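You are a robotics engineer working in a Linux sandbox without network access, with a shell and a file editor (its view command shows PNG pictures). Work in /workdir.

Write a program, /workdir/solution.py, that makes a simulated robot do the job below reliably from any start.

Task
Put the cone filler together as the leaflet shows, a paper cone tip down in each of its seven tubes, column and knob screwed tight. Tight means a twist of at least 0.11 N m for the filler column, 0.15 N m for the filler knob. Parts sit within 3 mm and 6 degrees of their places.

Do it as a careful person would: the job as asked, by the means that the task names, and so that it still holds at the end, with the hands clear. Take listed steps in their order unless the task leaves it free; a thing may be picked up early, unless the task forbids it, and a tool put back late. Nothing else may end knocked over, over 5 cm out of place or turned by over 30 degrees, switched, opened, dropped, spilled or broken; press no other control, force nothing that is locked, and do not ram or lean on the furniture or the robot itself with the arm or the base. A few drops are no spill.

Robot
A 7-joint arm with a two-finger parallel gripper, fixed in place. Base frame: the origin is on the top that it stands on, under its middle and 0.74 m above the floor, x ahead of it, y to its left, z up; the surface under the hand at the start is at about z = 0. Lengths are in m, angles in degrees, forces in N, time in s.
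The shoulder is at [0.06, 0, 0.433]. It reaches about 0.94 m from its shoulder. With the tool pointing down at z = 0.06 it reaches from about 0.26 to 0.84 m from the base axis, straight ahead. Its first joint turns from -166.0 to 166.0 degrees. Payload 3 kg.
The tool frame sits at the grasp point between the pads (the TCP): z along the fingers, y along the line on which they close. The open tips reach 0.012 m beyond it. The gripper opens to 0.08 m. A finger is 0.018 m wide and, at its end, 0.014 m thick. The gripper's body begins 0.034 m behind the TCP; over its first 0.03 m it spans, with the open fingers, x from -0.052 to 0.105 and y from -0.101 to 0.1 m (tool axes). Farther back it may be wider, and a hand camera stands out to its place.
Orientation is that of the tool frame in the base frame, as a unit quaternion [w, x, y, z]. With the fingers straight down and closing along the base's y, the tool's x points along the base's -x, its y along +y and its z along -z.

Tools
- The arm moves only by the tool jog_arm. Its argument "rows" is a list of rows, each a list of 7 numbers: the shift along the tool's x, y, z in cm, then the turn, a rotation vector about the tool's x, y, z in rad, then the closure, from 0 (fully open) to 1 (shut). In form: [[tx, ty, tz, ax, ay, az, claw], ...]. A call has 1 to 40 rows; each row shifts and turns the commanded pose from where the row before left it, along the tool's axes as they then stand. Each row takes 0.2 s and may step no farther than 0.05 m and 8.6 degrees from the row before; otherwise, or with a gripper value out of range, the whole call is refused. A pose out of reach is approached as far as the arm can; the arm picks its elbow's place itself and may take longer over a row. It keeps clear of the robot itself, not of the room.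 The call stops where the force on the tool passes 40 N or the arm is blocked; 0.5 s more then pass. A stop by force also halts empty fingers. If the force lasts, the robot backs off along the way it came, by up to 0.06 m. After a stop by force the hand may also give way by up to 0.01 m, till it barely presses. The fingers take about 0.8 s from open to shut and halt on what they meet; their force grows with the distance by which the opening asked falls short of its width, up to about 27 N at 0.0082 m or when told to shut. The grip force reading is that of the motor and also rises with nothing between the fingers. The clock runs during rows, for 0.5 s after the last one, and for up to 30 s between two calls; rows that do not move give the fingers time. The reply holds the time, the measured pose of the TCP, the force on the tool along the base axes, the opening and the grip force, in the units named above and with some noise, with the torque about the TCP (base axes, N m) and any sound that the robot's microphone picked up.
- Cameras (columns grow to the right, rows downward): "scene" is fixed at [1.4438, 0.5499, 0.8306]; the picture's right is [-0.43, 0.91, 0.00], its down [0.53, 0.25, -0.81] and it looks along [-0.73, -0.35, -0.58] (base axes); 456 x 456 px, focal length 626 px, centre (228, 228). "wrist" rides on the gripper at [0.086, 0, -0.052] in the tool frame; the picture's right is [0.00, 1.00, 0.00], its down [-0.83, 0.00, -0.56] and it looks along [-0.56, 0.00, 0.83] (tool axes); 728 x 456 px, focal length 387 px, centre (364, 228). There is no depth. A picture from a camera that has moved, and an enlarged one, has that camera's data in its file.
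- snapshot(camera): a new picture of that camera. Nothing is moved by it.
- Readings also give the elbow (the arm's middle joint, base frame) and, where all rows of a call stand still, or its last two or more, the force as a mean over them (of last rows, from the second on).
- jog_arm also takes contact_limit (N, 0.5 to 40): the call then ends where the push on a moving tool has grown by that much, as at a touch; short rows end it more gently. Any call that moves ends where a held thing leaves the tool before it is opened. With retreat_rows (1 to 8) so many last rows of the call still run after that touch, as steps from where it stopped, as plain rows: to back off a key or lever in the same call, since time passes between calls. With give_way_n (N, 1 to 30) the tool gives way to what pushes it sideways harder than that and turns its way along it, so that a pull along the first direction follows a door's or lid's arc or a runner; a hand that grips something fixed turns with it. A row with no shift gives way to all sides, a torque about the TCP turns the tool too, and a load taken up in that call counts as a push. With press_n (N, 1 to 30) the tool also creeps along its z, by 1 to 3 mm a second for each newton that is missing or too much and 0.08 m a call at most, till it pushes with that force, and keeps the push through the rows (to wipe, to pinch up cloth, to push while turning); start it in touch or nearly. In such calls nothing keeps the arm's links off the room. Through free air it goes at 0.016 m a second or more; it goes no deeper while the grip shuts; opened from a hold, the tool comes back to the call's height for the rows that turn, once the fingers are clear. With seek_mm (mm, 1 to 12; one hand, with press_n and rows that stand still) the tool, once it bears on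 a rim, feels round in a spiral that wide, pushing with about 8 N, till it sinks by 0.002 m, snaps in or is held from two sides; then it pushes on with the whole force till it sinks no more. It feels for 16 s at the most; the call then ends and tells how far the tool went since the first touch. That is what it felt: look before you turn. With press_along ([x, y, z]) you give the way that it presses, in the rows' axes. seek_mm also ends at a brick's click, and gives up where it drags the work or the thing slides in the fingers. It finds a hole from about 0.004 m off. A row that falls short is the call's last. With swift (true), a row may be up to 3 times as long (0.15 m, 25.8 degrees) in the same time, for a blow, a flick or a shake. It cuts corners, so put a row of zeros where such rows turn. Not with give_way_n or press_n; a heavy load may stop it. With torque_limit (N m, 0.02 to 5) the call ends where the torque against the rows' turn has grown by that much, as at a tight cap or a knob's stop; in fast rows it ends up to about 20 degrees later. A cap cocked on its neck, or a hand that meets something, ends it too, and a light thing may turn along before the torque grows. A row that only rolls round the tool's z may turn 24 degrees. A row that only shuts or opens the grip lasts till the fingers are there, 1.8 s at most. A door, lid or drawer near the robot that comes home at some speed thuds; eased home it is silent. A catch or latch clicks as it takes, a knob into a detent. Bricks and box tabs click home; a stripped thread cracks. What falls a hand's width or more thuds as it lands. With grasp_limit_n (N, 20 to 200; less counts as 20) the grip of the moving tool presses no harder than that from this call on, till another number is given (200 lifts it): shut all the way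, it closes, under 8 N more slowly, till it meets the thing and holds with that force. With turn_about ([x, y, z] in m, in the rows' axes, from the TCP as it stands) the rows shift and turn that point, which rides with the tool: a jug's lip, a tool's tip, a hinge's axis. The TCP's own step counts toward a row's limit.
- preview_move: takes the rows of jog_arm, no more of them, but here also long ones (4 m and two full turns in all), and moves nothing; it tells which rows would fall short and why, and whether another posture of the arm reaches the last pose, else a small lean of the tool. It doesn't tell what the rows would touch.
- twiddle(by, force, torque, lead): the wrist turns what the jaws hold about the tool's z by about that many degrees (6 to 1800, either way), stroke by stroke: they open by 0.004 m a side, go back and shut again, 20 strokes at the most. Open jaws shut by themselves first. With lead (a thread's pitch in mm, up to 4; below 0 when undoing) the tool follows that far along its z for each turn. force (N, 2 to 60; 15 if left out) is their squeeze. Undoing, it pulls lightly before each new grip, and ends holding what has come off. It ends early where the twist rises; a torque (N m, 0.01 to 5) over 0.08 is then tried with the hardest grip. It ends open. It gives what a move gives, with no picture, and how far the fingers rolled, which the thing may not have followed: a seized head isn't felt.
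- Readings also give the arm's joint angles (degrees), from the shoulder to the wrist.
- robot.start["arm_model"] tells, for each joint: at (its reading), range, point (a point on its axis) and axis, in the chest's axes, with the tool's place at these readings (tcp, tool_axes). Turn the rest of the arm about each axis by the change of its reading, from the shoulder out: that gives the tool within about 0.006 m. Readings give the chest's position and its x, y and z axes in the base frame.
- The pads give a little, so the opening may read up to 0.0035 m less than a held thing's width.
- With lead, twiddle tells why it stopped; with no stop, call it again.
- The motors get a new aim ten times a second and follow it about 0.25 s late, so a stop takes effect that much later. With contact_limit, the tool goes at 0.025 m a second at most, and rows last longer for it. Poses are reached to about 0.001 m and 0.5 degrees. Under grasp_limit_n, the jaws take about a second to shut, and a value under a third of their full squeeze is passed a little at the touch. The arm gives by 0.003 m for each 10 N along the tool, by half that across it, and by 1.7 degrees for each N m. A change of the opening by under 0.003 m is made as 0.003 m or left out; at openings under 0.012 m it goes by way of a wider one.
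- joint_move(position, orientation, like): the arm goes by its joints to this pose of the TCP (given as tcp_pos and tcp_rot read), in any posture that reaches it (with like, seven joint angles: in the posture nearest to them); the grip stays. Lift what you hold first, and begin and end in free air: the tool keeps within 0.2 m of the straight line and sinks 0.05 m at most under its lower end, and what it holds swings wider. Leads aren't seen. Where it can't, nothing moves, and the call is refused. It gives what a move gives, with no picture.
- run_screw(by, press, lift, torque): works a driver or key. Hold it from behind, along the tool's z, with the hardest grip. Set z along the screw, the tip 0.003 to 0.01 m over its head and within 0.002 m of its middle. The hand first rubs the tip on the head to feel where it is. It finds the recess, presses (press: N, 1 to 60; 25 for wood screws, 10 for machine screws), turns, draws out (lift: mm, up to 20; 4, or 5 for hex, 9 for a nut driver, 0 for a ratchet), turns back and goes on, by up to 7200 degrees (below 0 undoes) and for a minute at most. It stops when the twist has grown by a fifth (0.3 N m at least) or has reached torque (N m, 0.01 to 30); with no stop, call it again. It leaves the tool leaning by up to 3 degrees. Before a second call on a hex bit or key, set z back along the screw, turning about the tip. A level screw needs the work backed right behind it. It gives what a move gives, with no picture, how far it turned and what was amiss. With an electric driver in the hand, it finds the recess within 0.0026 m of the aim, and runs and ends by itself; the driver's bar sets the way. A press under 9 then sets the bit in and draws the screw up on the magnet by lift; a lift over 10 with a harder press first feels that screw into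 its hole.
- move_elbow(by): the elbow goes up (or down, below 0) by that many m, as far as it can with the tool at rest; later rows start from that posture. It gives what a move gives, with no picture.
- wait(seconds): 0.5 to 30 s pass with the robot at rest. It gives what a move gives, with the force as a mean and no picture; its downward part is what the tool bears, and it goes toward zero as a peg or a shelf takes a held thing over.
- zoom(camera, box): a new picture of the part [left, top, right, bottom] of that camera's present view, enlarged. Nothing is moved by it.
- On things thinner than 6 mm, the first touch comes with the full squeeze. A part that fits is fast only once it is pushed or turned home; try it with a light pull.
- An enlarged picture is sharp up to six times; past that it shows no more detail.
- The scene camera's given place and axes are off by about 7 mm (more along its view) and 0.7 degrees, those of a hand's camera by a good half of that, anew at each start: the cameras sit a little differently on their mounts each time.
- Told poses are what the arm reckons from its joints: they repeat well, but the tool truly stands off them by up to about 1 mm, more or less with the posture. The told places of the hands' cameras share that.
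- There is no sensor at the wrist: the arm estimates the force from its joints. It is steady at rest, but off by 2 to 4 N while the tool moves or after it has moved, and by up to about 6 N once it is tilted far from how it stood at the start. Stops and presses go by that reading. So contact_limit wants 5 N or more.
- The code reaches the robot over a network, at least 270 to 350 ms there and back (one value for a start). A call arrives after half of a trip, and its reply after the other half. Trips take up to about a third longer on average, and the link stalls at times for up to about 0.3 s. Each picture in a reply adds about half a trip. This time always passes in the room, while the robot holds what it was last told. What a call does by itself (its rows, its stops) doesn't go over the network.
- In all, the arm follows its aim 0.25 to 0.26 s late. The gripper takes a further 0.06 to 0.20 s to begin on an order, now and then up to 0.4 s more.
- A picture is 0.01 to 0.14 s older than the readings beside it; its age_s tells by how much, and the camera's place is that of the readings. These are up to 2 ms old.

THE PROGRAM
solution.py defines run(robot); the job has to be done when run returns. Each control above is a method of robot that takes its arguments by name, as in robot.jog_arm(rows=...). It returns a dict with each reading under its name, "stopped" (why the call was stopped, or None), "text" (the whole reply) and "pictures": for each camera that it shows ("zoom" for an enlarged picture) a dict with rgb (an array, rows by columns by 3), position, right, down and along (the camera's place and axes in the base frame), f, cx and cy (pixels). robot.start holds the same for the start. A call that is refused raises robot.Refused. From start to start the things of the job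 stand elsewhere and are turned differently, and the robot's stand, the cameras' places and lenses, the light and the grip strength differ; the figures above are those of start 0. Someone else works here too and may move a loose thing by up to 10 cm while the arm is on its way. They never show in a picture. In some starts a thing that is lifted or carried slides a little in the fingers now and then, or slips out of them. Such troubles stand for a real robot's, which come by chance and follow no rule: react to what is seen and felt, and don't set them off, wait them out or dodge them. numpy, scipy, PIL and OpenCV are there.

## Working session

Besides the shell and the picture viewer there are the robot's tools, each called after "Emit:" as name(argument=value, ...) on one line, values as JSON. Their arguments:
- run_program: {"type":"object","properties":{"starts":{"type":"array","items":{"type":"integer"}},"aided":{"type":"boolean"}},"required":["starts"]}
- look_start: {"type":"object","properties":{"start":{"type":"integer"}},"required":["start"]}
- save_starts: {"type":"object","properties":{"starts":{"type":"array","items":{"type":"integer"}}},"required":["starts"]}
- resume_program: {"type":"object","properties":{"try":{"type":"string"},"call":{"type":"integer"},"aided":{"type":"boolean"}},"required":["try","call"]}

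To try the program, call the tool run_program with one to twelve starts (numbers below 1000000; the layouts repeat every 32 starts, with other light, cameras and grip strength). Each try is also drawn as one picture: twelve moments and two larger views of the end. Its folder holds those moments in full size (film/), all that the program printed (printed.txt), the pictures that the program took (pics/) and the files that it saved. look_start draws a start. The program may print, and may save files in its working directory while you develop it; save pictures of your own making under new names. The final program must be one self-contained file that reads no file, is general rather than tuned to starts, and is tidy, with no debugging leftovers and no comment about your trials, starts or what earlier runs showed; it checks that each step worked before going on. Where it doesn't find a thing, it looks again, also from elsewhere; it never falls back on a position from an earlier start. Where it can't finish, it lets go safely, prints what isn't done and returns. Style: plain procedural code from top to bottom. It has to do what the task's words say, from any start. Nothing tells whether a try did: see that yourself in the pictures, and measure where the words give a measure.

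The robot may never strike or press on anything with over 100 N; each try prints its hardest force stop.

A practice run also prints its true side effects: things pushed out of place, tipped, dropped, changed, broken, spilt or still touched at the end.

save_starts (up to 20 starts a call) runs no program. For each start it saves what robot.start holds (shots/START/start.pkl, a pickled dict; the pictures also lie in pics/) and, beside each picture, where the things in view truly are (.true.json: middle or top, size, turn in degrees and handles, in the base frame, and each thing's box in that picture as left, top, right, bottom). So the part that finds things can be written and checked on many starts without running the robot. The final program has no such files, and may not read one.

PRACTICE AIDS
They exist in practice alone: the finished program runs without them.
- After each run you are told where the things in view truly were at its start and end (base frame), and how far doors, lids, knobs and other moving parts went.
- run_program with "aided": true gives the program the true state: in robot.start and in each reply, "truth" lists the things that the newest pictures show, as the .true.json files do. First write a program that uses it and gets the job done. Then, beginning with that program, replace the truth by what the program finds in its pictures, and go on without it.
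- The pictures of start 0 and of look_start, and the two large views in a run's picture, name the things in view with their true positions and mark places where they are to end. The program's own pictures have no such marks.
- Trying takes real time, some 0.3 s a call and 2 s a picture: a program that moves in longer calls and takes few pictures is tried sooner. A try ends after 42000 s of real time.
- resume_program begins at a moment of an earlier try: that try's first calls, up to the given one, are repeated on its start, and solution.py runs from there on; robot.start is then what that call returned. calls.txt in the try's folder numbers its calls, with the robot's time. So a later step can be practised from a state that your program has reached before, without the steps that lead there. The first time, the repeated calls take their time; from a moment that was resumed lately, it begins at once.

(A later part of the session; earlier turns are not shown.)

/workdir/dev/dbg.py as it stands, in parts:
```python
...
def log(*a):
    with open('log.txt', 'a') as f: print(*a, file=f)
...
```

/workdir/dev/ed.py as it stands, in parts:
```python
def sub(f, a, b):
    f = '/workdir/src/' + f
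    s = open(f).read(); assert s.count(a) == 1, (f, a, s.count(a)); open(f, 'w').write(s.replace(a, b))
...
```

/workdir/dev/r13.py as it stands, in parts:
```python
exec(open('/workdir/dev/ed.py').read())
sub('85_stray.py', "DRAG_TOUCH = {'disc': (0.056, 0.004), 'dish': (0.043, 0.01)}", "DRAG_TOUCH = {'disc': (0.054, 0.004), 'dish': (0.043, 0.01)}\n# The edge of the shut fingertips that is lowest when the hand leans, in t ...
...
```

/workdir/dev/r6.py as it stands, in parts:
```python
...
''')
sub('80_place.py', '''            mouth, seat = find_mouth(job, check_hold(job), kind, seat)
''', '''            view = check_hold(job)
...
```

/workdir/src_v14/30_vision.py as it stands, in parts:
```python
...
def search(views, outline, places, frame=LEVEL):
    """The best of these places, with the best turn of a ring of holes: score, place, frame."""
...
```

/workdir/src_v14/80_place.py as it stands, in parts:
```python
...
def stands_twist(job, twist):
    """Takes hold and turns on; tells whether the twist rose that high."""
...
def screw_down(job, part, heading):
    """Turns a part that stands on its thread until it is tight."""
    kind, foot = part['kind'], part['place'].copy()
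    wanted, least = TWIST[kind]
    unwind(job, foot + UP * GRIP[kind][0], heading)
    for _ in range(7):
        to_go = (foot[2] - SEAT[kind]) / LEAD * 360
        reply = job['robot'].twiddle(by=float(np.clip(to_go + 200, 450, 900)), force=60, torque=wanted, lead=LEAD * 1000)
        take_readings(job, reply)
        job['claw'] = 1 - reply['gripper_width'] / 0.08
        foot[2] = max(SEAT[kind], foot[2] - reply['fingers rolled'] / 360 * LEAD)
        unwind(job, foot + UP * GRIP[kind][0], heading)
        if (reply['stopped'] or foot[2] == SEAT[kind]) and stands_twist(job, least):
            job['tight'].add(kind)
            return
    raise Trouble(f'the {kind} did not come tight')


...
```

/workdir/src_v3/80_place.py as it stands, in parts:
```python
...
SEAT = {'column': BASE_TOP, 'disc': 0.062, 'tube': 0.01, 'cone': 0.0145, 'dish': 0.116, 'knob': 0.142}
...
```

```bash
cd /workdir && cat > dev/tw.py <<'E'
import glob,re,sys
rows=[]
for f in sorted(glob.glob('/workdir/runs/0[5-9]*/log.txt')):
    L=open(f).read().split('\n'); step=None; tw=[]; chk=[]
    for i,l in enumerate(L):
        if l.startswith('STEP'): step=l.split()[1]; tw=[]; chk=[]
        if step!='column': continue
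        m=re.search(r'fingers rolled: ([\d.]+) \| strokes: (\d+)(.*)',l)
        if m: tw.append(m[1].split('.')[0]+('T' if 'rose' in m[3] else 'X' if m[3].strip() else '')); force=None
        m=re.search(r'jog_ .* w (0\.01\d+) ([\d.]+) (NOT )?(.*)',l)
        if m and tw:
            m2=re.search(r'row (\d+)',m[4])
            chk.append((float(m[2]), m2[1] if m2 else '-'))
        if l.startswith('SEATED column') or l.startswith('TROUBLE'):
            if tw: rows.append((chk[0][0] if chk else 0,f.split('/')[3],tw,[c[1] for c in chk[1::2]]))
            tw=[]
for r in sorted(rows): print(*r)
E
python3 dev/tw.py
```

```text
20.3 077_start222 ['900', '586'] ['2']
22.1 050_start71 ['900', '450'] ['3']
22.2 081_start228 ['900', '680'] ['25']
22.3 056_start174 ['900', '503T'] ['3']
22.9 057_start41 ['900', '503T'] ['7']
22.9 077_start221 ['900', '471T'] ['4']
23.3 077_start214 ['900', '449T'] ['3']
23.3 081_start252 ['900', '687'] ['4']
23.6 061_start108 ['900', '470T'] ['3']
23.6 062_start17 ['900', '449T'] ['4']
23.7 071_start81 ['900', '450', '30T'] ['-', '5']
24.7 077_start219 ['900', '645'] ['7']
25.1 077_start216 ['900', '460T'] ['4']
25.5 081_start226 ['900', '449T'] ['2']
26.2 050_start43 ['900', '470T'] ['9']
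26.8 062_start16 ['900', '474T'] ['9']
28.1 056_start110 ['900', '449T'] ['15']
28.1 057_start34 ['900', '470T'] ['4']
28.9 072_start129 ['900', '449T', '2T'] ['-', '4']
29.0 081_start231 ['900', '470'] ['25']
29.1 056_start129 ['900', '475T'] ['2']
29.1 062_start18 ['900', '450'] ['3']
29.1 072_start130 ['900', '465T', '2T'] ['-', '3']
29.9 072_start133 ['900', '478T'] ['3']
29.9 077_start213 ['900', '462T'] ['3']
30.1 081_start251 ['900', '449T'] ['3']
30.4 057_start99 ['900', '449T'] ['2']
31.3 057_start37 ['900', '449T'] ['7']
31.3 077_start218 ['900', '495T'] ['2']
32.2 081_start224 ['900', '473T'] ['3']
32.4 072_start132 ['900', '449T'] ['22']
32.8 057_start70 ['900', '477'] ['2']
32.9 056_start70 ['900', '469'] ['3']
33.0 069_start51 ['900', '469T'] ['5']
33.2 057_start47 ['900', '422T'] ['3']
33.2 061_start102 ['900', '469T'] ['6']
33.5 057_start168 ['900', '448T'] ['3']
33.6 061_start107 ['900', '449T'] ['2']
33.6 067_start49 ['900', '450'] ['3']
33.7 057_start139 ['900', '422T'] ['2']
33.9 050_start46 ['900', '465T'] ['3']
33.9 056_start46 ['900', '448T'] ['2']
34.0 056_start164 ['900', '474T'] ['3']
34.0 057_start164 ['900', '449T'] ['3']
34.1 056_start168 ['900', '475T'] ['5']
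34.1 071_start83 ['900', '471T'] ['2']
34.3 056_start139 ['900', '449T'] ['2']
34.3 075_start49 ['900', '463T'] ['3']
34.6 072_start134 ['900', '470T'] ['2']
35.0 072_start128 ['900', '474T'] ['5']
35.1 077_start217 ['900', '450'] ['7']
35.4 074_start26 ['900', '459T'] ['2']
36.0 075_start26 ['900', '459T'] ['2']
37.1 077_start215 ['900', '447T'] ['2']
37.7 081_start227 ['900', '450T'] ['2']
38.0 081_start230 ['900', '475T'] ['2']
38.2 056_start143 ['900', '445T'] ['2']
38.2 081_start225 ['900', '482'] ['4']
38.3 062_start20 ['900', '469T'] ['2']
38.3 072_start131 ['900', '449T'] ['2']
38.9 057_start143 ['900', '449T'] ['2']
39.0 062_start21 ['900', '448T'] ['3']
39.0 070_start52 ['900', '473T'] ['2']
39.0 081_start229 ['900', '422T'] ['2']
39.4 071_start104 ['900', '450', '42T'] ['-', '9']
40.0 056_start141 ['900', '474T'] ['2']
40.1 057_start141 ['900', '444T'] ['2']
40.5 056_start106 ['900', '447T'] ['2']
40.8 081_start241 ['900', '456T'] ['3']
41.0 068_start42 ['900', '443T'] ['11']
41.0 071_start113 ['900', '467T'] ['6']
41.1 075_start31 ['900', '455T'] ['2']
41.4 075_start40 ['900', '453T'] ['3']
41.5 057_start106 ['900', '468T'] ['2']
42.1 066_start33 ['900', '469T'] ['2']
42.2 077_start212 ['900', '447T'] ['2']
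42.3 077_start223 ['900', '467T'] ['2']
42.4 077_start220 ['900', '448T'] ['2']
42.7 072_start135 ['900', '500T'] ['2']
43.0 050_start67 ['900', '449T'] ['2']
43.6 065_start32 ['900', '471T'] ['3']
43.8 061_start98 ['900', '474T'] ['2']
44.9 081_start245 ['900', '472T'] ['3']
```

```bash
cd /workdir && cat > dev/r14.py <<'E'
exec(open('/workdir/dev/ed.py').read())
sub('80_place.py', "if (reply['stopped'] or foot[2] == SEAT[kind]) and stands_twist(job, least):", "if (reply['stopped'] or to_go == 0) and stands_twist(job, least):")
sub('80_place.py', '''"""Turns a part that stands on its thread until it is tight."""''', '''"""Turns a part that stands on its thread until the twist rises, or the fingers slip round it, and proves it tight."""''')
E
python3 dev/r14.py && cat dev/final.py && python3 dev/final.py && wc solution.py && grep -n "log(\|mm(\|pickle\|open(" solution.py; cat src/30_vision.py src/60_survey.py | head -330
```

```text
import glob, ast, re, collections
s = ''.join(open(f).read() for f in sorted(glob.glob('/workdir/src/[0-9]*.py')))
s = ''.join(l for l in s.splitlines(True) if not l.lstrip().startswith('log('))
assert not re.search(r'\b(log|mm)\(', s)
tree = ast.parse(s)
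loads = collections.Counter(n.id for n in ast.walk(tree) if isinstance(n, ast.Name) and isinstance(n.ctx, ast.Load))
for n in tree.body:
    names = [n.name] if isinstance(n, (ast.FunctionDef, ast.ClassDef)) else [a.asname or a.name for a in n.names] if isinstance(n, (ast.Import, ast.ImportFrom)) else [m.id for m in ast.walk(n) if isinstance(m, ast.Name) and isinstance(m.ctx, ast.Store)]
    for name in names:
        if not loads[name] and name != 'run': print('unused', name)
    if isinstance(n, ast.FunctionDef):
        used = {m.id for m in ast.walk(n) if isinstance(m, ast.Name) and isinstance(m.ctx, ast.Load)}
        for name in {m.id for m in ast.walk(n) if isinstance(m, ast.Name) and isinstance(m.ctx, ast.Store)} | {a.arg for f in ast.walk(n) if isinstance(f, ast.FunctionDef) for a in f.args.args}:
            if name not in used and name != '_': print('unused in', n.name, name)
import builtins
defined = {m.id for m in ast.walk(tree) if isinstance(m, ast.Name) and isinstance(m.ctx, ast.Store)} | {m.arg for m in ast.walk(tree) if isinstance(m, ast.arg)} | {m.name for m in ast.walk(tree) if isinstance(m, (ast.FunctionDef, ast.ClassDef, ast.ExceptHandler))} | {a.asname or a.name for m in ast.walk(tree) if isinstance(m, (ast.Import, ast.ImportFrom)) for a in m.names} | set(dir(builtins))
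print('undefined', set(loads) - defined)
print('lines', s.count('\n'), 'long', [(k + 1, len(l)) for k, l in enumerate(s.splitlines()) if len(l) > 130])
open('/workdir/solution.py', 'w').write(s)
undefined set()
lines 1814 long []
 1814 11643 90563 solution.py

# ---------------------------------------------------------------- pictures

def make_view(picture, eye, axes, blind=()):
    """A picture with its camera and a field that holds the direction of its edges.

    blind lists clouds of points: what lies behind them in the picture is left out.
    """
    smooth = cv2.GaussianBlur(np.sqrt(picture['rgb'].astype(np.float32) + 4), (0, 0), 0.9)
    gx, gy = cv2.Sobel(smooth, cv2.CV_32F, 1, 0) / 8, cv2.Sobel(smooth, cv2.CV_32F, 0, 1) / 8
    xx, yy, xy = (gx * gx).sum(2), (gy * gy).sum(2), (gx * gy).sum(2)
    grain = float(np.sqrt(np.percentile(xx + yy, 40)))
    field = np.dstack([xx - yy, 2 * xy]) / (xx + yy + (0.08 + 2.5 * grain) ** 2)[..., None]
    view = {'rgb': picture['rgb'], 'smooth': smooth, 'field': field.astype(np.float32), 'grain': grain,
            'eye': eye, 'axes': axes, 'f': picture['f'], 'cx': picture['cx'], 'cy': picture['cy'],
            'blind': blind, 'clear': np.pad(np.ones(np.array(xx.shape) - 4, np.float32), 2)}
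    for cloud in blind:
        cv2.fillConvexPoly(view['clear'], cv2.convexHull(np.clip(project(view, cloud), -9000, 9000).astype(np.int32)), 0)
    return view


def told_axes(picture):
    return Rotation.from_matrix(np.array([picture['right'], picture['down'], picture['along']]).T).as_matrix()


def project(view, points):
    local = (points - view['eye']) @ view['axes']
    return local[..., :2] / np.maximum(local[..., 2:], 1e-3) * view['f'] + [view['cx'] - 0.5, view['cy'] - 0.5]


def sample(image, pixels):
    pixels = np.clip(pixels, -10, 10000).astype(np.float32)
    return cv2.remap(image, pixels[..., 0], pixels[..., 1], cv2.INTER_LINEAR, borderMode=cv2.BORDER_REPLICATE)


def inside(view, pixels):
    return sample(view['clear'], pixels).reshape(pixels.shape[:-1]) > 0.99


def trace(view, outline, places, frame):
    """Pixels and edge normals of an outline, for the part standing at each of these places."""
    axis = frame[:, 2]
    front = view['eye'] - places
    front = front - np.outer(front @ axis, axis)
    facing = np.stack([unit(front), np.cross(axis, unit(front)), np.broadcast_to(axis, front.shape)], 1)
    sine = np.minimum(abs(outline[:, 1] * outline[:, 5]) / (np.linalg.norm(front, axis=1)[:, None] + 1e-9), 0.6)
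    widened = outline[:, :3] * np.stack([1 + 0 * sine, (1 - sine ** 2) ** -0.5, 1 + 0 * sine], -1)
    points = places[:, None] + widened @ facing + outline[:, 6:] @ frame.T
    pixels = project(view, points)
    tangents = unit(project(view, points + outline[:, 3:6] @ facing * 1e-4) - pixels)
    return pixels, tangents[..., ::-1] * [1, -1]


def match(views, outline, places, frame=LEVEL):
    """How well the pictures' edges agree with the outline at each place: about 0 (not) to 1."""
    places = np.atleast_2d(places)
    total, weight = np.zeros(len(places)), np.zeros(len(places))
    for view in views:
        for first in range(0, len(places), 4000):
            batch = slice(first, first + 4000)
            pixels, n = trace(view, outline, places[batch], frame)
            field, seen = sample(view['field'], pixels), inside(view, pixels)
            agree = field[..., 0] * (n[..., 0] ** 2 - n[..., 1] ** 2) + field[..., 1] * 2 * n[..., 0] * n[..., 1]
            total[batch] += (agree * seen).mean(1)
            weight[batch] += seen.mean(1)
    return total / np.maximum(weight, 0.6 * len(views))


def grid(middle, reach, step):
    ticks = np.arange(-round(reach / step), round(reach / step) + 1) * step
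    x, y = np.meshgrid(ticks, ticks, indexing='ij')
    return np.stack([x, y, 0 * x], -1) + middle


def search(views, outline, places, frame=LEVEL):
    """The best of these places, with the best turn of a ring of holes: score, place, frame."""
    places, in_hole = places.reshape(-1, 3), outline[:, 6:].any(1)
    best = (-1.0, places[0], frame)
    if in_hole.any():
        places = places[np.argsort(-match(views, outline[~in_hole], places, frame))[:60]]
    for angle in np.arange(0, PITCH, PITCH / 17) if in_hole.any() else [0]:
        scores = match(views, outline, places, frame @ spin(angle))
        if scores.max() > best[0]:
            best = (scores.max(), places[scores.argmax()], frame @ spin(angle))
    return best


def nearest_edges(view, pixels, normals, reach):
    """For each pixel, the strongest edge nearby along its normal, and whether there is one."""
    steps = np.arange(-reach - 1, reach + 1.01, 0.5)
    profile = sample(view['smooth'], pixels[:, None] + normals[:, None] * steps[:, None])
    slope, steps = np.linalg.norm(profile[:, 2:] - profile[:, :-2], axis=2), steps[1:-1]
    slope = ndimage.gaussian_filter1d(slope, 1.0, axis=1, mode='nearest')
    middle = slope[:, 1:-1]
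    peak = (middle >= slope[:, :-2]) & (middle > slope[:, 2:]) & (middle > 0.05 + 1.5 * view['grain'])
    merit = np.where(peak, np.sqrt(middle) * np.exp(-(steps[1:-1] / reach) ** 2), 0)
    rows, k = np.arange(len(pixels)), merit.argmax(1) + 1
    a, b, c = slope[rows, k - 1], slope[rows, k], slope[rows, k + 1]
    shift = steps[k] + np.clip(0.25 * (a - c) / np.minimum(a - 2 * b + c, -1e-6), -0.25, 0.25)
    return pixels + normals * shift[:, None], (merit.max(1) > 0) & inside(view, pixels)


def fit_edges(scene, guess, spread, reaches=(4, 2.5, 1.5, 1.5)):
    """Adjusts numbers until the outlines that scene(numbers) lists lie on the pictures' edges.

    scene gives (view, outline, place, frame) entries; spread is how far off each guess may be.
    Returns the numbers and the share of the outlines' points that found their edge.
    """
    guess, spread = np.array(guess, float), np.array(spread, float)

    def traces(scaled):
        return [(view, *(part[0] for part in trace(view, outline, place[None], frame)))
                for view, outline, place, frame in scene(guess + scaled * spread)]

    def misses(scaled):
        return np.concatenate([((pixels - edge) * normals).sum(1)[found] for (_, pixels, _), (normals, edge, found)
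                               in zip(traces(scaled), targets)])

    def tempered(scaled):
        miss = misses(scaled) * 3 / reach
        return np.r_[np.sign(miss) * np.sqrt(np.log1p(miss ** 2)) * reach / 3, scaled * 0.5]

    scaled = np.zeros(len(guess))
    for reach in reaches:
        targets = [(normals, *nearest_edges(view, pixels, normals, reach)) for view, pixels, normals in traces(scaled)]
        scaled = least_squares(tempered, scaled, max_nfev=12).x
    shown = sum(inside(view, pixels).sum() for view, pixels, _ in traces(scaled))
    return guess + scaled * spread, (abs(misses(scaled)) < 1.0).sum() / max(shown, 1)


def refine(views, outline, place, frame=LEVEL, height_spread=3e-4):
    """A part's place and its turn about the upright, from a near guess: share of edges found, place, frame."""
    numbers, share = fit_edges(lambda v: [(view, outline, v[:3], spin(v[3]) @ frame) for view in views],
                               [*place, 0], [0.003, 0.003, height_spread, 3])
    return share, numbers[:3], spin(numbers[3]) @ frame


def shrink(view, place, grain):
    """The view reduced so that a pixel spans about this length at the place."""
    scale = np.linalg.norm(place - view['eye']) / view['f'] / grain
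    if scale > 0.85:
        return view
    rgb = cv2.resize(view['rgb'], None, fx=scale, fy=scale, interpolation=cv2.INTER_AREA)
    lens = {name: view[name] * scale for name in ('f', 'cx', 'cy')}
    return make_view({'rgb': rgb, **lens}, view['eye'], view['axes'], view['blind'])


def locate(views, outline, guess, reach, height_spread=3e-4):
    """Finds an upright part within reach of a guess: score, place, frame."""
    grain = 0.001 if abs(outline[:, :2]).max() > 0.03 else 0.0005
    coarse = [shrink(view, guess + UP * outline[:, 2].max(), grain) for view in views]
    _, place, frame = search(coarse, outline, grid(guess, reach, 1.5 * grain))
    _, place, frame = refine(coarse, outline, place, frame, height_spread)
    _, place, frame = refine(views, outline, place, frame, height_spread)
    return match(coarse, outline, place, frame)[0], place, frame



# ---------------------------------------------------------------- finding things

# For each part: the colour that gives it away, at which height and over which radius, the share
# of that patch which must show it, and the height at which the part's foot starts out.
LOOKS = {'base': ('yellow', 0.022, 0.07, 0.5, 0.0), 'disc': ('black', 0.004, 0.06, 0.35, 0.0),
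         'dish': ('green', 0.015, 0.06, 0.5, 0.0), 'knob': ('black', 0.02, 0.012, 0.5, 0.0),
         'column': ('yellow', 0.015, 0.028, 0.3, 0.01), 'tube': ('yellow', 0.022, 0.02, 0.2, 0.006),
         'cone': ('yellow', 0.022, 0.02, 0.2, 0.006)}
# The same for what a part may have landed on: the bare table, the base, a rack.
LANDINGS = (('table', 0.0, 0.02, 0.3, 0.0), ('yellow', 0.022, 0.02, 0.2, 0.022), ('yellow', 0.026, 0.02, 0.2, 0.026))
TABLE_TINT, CLIPPED = np.float32([1.27, 1.0, 0.93]), 252


def remount(view, mount):
    eye, axes = camera_pose(*view['tool'], mount)
    return {**view, 'eye': eye, 'axes': axes}


def solve_mount(views, base):
    """The hand camera's true seat, from views of the base taken all round the tool's axis."""
    def misses(numbers):
        mount = numbers[:6] * spread
        seen = [remount(view, mount) for view, _ in sights]
        return np.concatenate([(view['eye'] + view['axes'] @ local - [*numbers[6:], 0]) / local[2] * [500, 500, 300]
                               for view, (_, local) in zip(seen, sights)] + [numbers[:6]])

    spread, mount = np.array([0.003] * 3 + [0.006] * 3), np.zeros(6)
    for reach in (0.02, 0.004):
        sights = []
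        for view in (remount(view, mount) for view in views):
            score, place, _ = locate([view], OUTLINE['base'], base, reach, 0.005)
            if score > 0.55:
                sights.append((view, (place - view['eye']) @ view['axes']))
        if len(sights) < 6:
            return None
        fit = least_squares(misses, [0] * 6 + [*base[:2]], loss='soft_l1', f_scale=2)
        mount, base = fit.x[:6] * spread, np.array([*fit.x[6:], 0])
        if abs(fit.fun).max() > 12:
            return None
    return mount, base


def without_cast(rgb):
    """A picture with its colour cast taken out, as judged by the table: the pinkest large thing in it.

    A table so bright that its red is clipped tells nothing.
    """
    smooth = cv2.GaussianBlur(rgb, (0, 0), 1).astype(np.float32) + 4
    some = smooth[::4, ::4].reshape(-1, 3)
    tints = some / some[:, 1:2]
    pink = tints[:, 0] * tints[:, 2] * (tints[:, 0] < 1.7) * (some[:, 0] > 0.4 * np.percentile(some[:, 0], 70))
    table = pink > np.percentile(pink, 90) - 0.05
    return smooth if np.median(some[table, 0]) > CLIPPED else smooth * TABLE_TINT / np.median(tints[table], 0)


def colour_mask(view, colour):
    """Where the picture shows a colour. Base and wood are yellow; the table is pink, or white where all is overexposed."""
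    r, g, b = np.moveaxis(without_cast(view['rgb']), -1, 0)
    light = np.percentile(np.maximum(r, g), 70)
    pink = (r > 1.12 * g) & (r - g > 1.15 * (g - b)) & (r > 0.25 * light)
    table = pink | ((view['rgb'][..., 0] > CLIPPED).mean() > 0.3) & (r > CLIPPED) & (b > 0.9 * g)
    yellow, green = (b < 0.7 * g) & (g > 0.58 * r) & (g < 1.05 * r) & ~table, g > 1.15 * r
    masks = {'pink': pink, 'table': table, 'yellow': yellow, 'green': green, 'any': table | yellow | green,
             'black': (np.maximum(np.maximum(r, g), b) < 0.55 * light) & (r < 1.25 * g)}
    return masks[colour].astype(np.float32)


def colour_share(views, colour, cells):
    """For each cell, the share of the views in which it shows this colour."""
    total, count = 0, 1e-6
    for view in views:
        pixels = project(view, cells)
        seen = inside(view, pixels)
        total, count = total + sample(colour_mask(view, colour), pixels) * seen, count + seen
    return total / count


def round_patch(radius, step):
    patch = (gap(grid(0, radius, step), 0) <= radius).astype(np.float32)
    return patch / patch.sum()


def best_first(found):
    return sorted(found, key=lambda entry: -entry[0])


def spot(views, kind, middle, reach, count=1, looks=None):
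    """The likeliest places of such parts, upright, about a middle: a list of score, place, frame."""
    colour, height, radius, least, foot = looks or LOOKS[kind]
    outline, cells, views = OUTLINE[kind], grid(flat(middle), reach, 0.004), past_plate(views, kind)
    share = cv2.filter2D(colour_share(views, colour, cells + UP * height), -1, round_patch(radius, 0.004))
    if foot:
        share *= cv2.filter2D(colour_share(views, 'table', cells), -1, round_patch(0.016, 0.004)) < 0.35
    places = (cells[share > least][:, None] + grid(UP * foot, 0.0013, 0.0013).reshape(-1, 3)).reshape(-1, 3)
    coarse = [shrink(view, middle, 0.001) for view in views]
    scores, found = match(coarse, outline[~outline[:, 6:].any(1)][::2], places), []
    while len(found) < count + 3 and len(places):
        best = places[scores.argmax()]
        found.append(search(coarse, outline, grid(best, 0.002, 0.0007)))
        apart = gap(places, best) > 0.022
        places, scores = places[apart], scores[apart]
    if kind == 'cone':
        found = [entry for entry in found if search(views, OUTLINE['tube'], grid(entry[1], 0.003, 0.001))[0] < entry[0] - 0.1]
    return best_first(found)


def lying_pose(kind, middle, heading, slope):
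    """Place and frame of a part that lies on the table with its top toward a heading."""
    heights, radii = np.array(PROFILE[kind])
    frame = spin(heading) @ tip(90 - slope)
    return flat(middle - frame[:, 2] * heights[-1] / 2) - UP * (radii * frame[2, 0] + heights * frame[2, 2]).min(), frame


def middle_of(part):
    return part['place'] + part['frame'][:, 2] * BULK[part['kind']][-1][1] / 2


def hidden_patch(kind, heading, slope, ray, step):
    """What a lying part hides of the level plane at half its height, seen along a ray, on a grid about its middle."""
    heights, radii = PROFILE[kind]
    size, (place, frame) = round(0.08 / step), lying_pose(kind, np.zeros(3), heading, slope)
    rings = [place - UP * max(radii) + circle(z, r, 24)[:, :3] @ frame.T for z, r in zip(heights, radii)]
    patch = np.zeros((8 * size + 4, 8 * size + 4), np.uint8)
    for points in map(np.vstack, zip(rings, rings[1:])):
        pixels = (points - np.outer(points[:, 2] / ray[2], ray))[:, 1::-1] / step * 4 + 4 * size + 2
        cv2.fillConvexPoly(patch, cv2.convexHull(pixels.astype(np.int32)), 255)
    return cv2.resize(patch, None, fx=0.25, fy=0.25, interpolation=cv2.INTER_AREA) / 255


def spot_lying(views, kind, middle, reach, step, headings, count=1):
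    """Where such parts lie, by their shape with bare table on both sides: a list of score, place, frame.

    The steel column shows against any colour. The foot of a tube or a cone is its darker end.
    """
    cells = grid(flat(middle) + UP * max(PROFILE[kind][1]), reach + 0.08, step)
    bare = colour_share(views, 'any' if kind == 'column' else 'table', cells).astype(np.float32)
    merit, angles = np.full(bare.shape, -1.0), np.zeros((*bare.shape, 2))
    for heading, slope in itertools.product(headings, REST_SLOPES[kind]):
        on = np.mean([hidden_patch(kind, heading, slope, view['eye'] - middle, step) for view in views], 0)
        beside = cv2.dilate(on, (round_patch(0.004, step) > 0).astype(np.uint8)) - on
        sides = [beside * (grid(0, 0.08, step) @ spin(heading)[:, 1] * side > 0) for side in (-1, 1)]
        left, right = (cv2.filter2D(bare, -1, side / side.sum() - on / on.sum()) for side in sides)
        score = (np.minimum(left, right) + (left + right) / 2) / 2
        angles[score > merit], merit = (heading, slope), np.maximum(merit, score)
    merit[gap(cells, middle) > reach], found = -1, []
    for _ in range(count):
        k = np.unravel_index(merit.argmax(), merit.shape)
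        poses = [lying_pose(kind, cells[k], *(angles[k] + [flip, 0])) for flip in ((0,) if kind in SCREWED else (0, 180))]
        feet = [flat(place + np.outer([0.004, 0.006, 0.008], frame[:, 2])) + UP * 1.8 * PROFILE[kind][1][0]
                for place, frame in poses]
        shades = [sum(sample(view['smooth'], project(view, foot)[None]).sum() for view in views) for foot in feet]
        found.append((merit[k], *poses[np.argmin(shades)]))
        merit[gap(cells, cells[k]) < 0.035] = -1
    return found


def fit_lying_column(views, part):
    """Moves the lying column until there is colour round it and none on it: score, place, frame.

    It may rest on other things. Its height and slope take two views to tell.
    """
    def pose(scaled):
        v = scaled * spread
        frame = spin(v[3]) @ part['frame'] @ tip(v[4])
        return middle_of(part) + v[:3] - frame[:, 2] * length / 2, frame

    def shortfall(scaled):
        place, frame = pose(scaled)
        on, beside = (np.mean([sample(mask, trace(view, points, place[None], frame)[0]) for view, mask in zip(views, masks)])
                      for points in (ON_COLUMN, BY_COLUMN))
        return on - beside + 0.001 * scaled @ scaled
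```

```bash
cd /workdir && sed -i 's/or to_go == 0) and/or to_go <= 0) and/' src/80_place.py && python3 dev/final.py && rm -rf src_v15 && cp -r src src_v15 && cp solution.py final_v15.py && sed -n '/^def fit_lying_column/,/^def depth_behind/p' solution.py | sed -n 18,70p
```

```text
undefined set()
lines 1814 long []
    spread = np.array([0.004, 0.004, 0.008 * stereo, 4, 8 * stereo])
    for blur in (0.004, 0.002, 0.001):
        masks = [cv2.GaussianBlur(colour_mask(view, 'any'), (0, 0),
                                  blur * view['f'] / np.linalg.norm(view['eye'] - part['place'])) for view in views]
        fit = minimize(shortfall, scaled, method='Nelder-Mead', options={'initial_simplex': scaled + np.eye(6, 5)})
        scaled = fit.x
    return -fit.fun, *pose(scaled)


def pin_down(views, part, reach):
    """Finds a part within reach of where it was: score, place, frame."""
    if part['kind'] == 'column' and is_lying(part):
        return fit_lying_column(views, part)
    if slope_of(part) < -30:
        score, place, _ = locate(views, KNOB_ON_ITS_HEAD, flat(part['place']), reach, 2e-5)
        return score, *lying_pose('knob', place, bearing(place - SHOULDER), -89)
    if is_lying(part):
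        headings = bearing(part['frame'][:, 2]) + (np.arange(-10, 10.1, 0.5) if part['kind'] in SLIM else np.arange(0, 360, 5))
        return spot_lying(views, part['kind'], middle_of(part), reach, 0.0007, headings)[0]
    return locate(past_plate(views, part['kind']), OUTLINE[part['kind']], part['place'], reach, 2e-5)


def depth_behind(mask):
```

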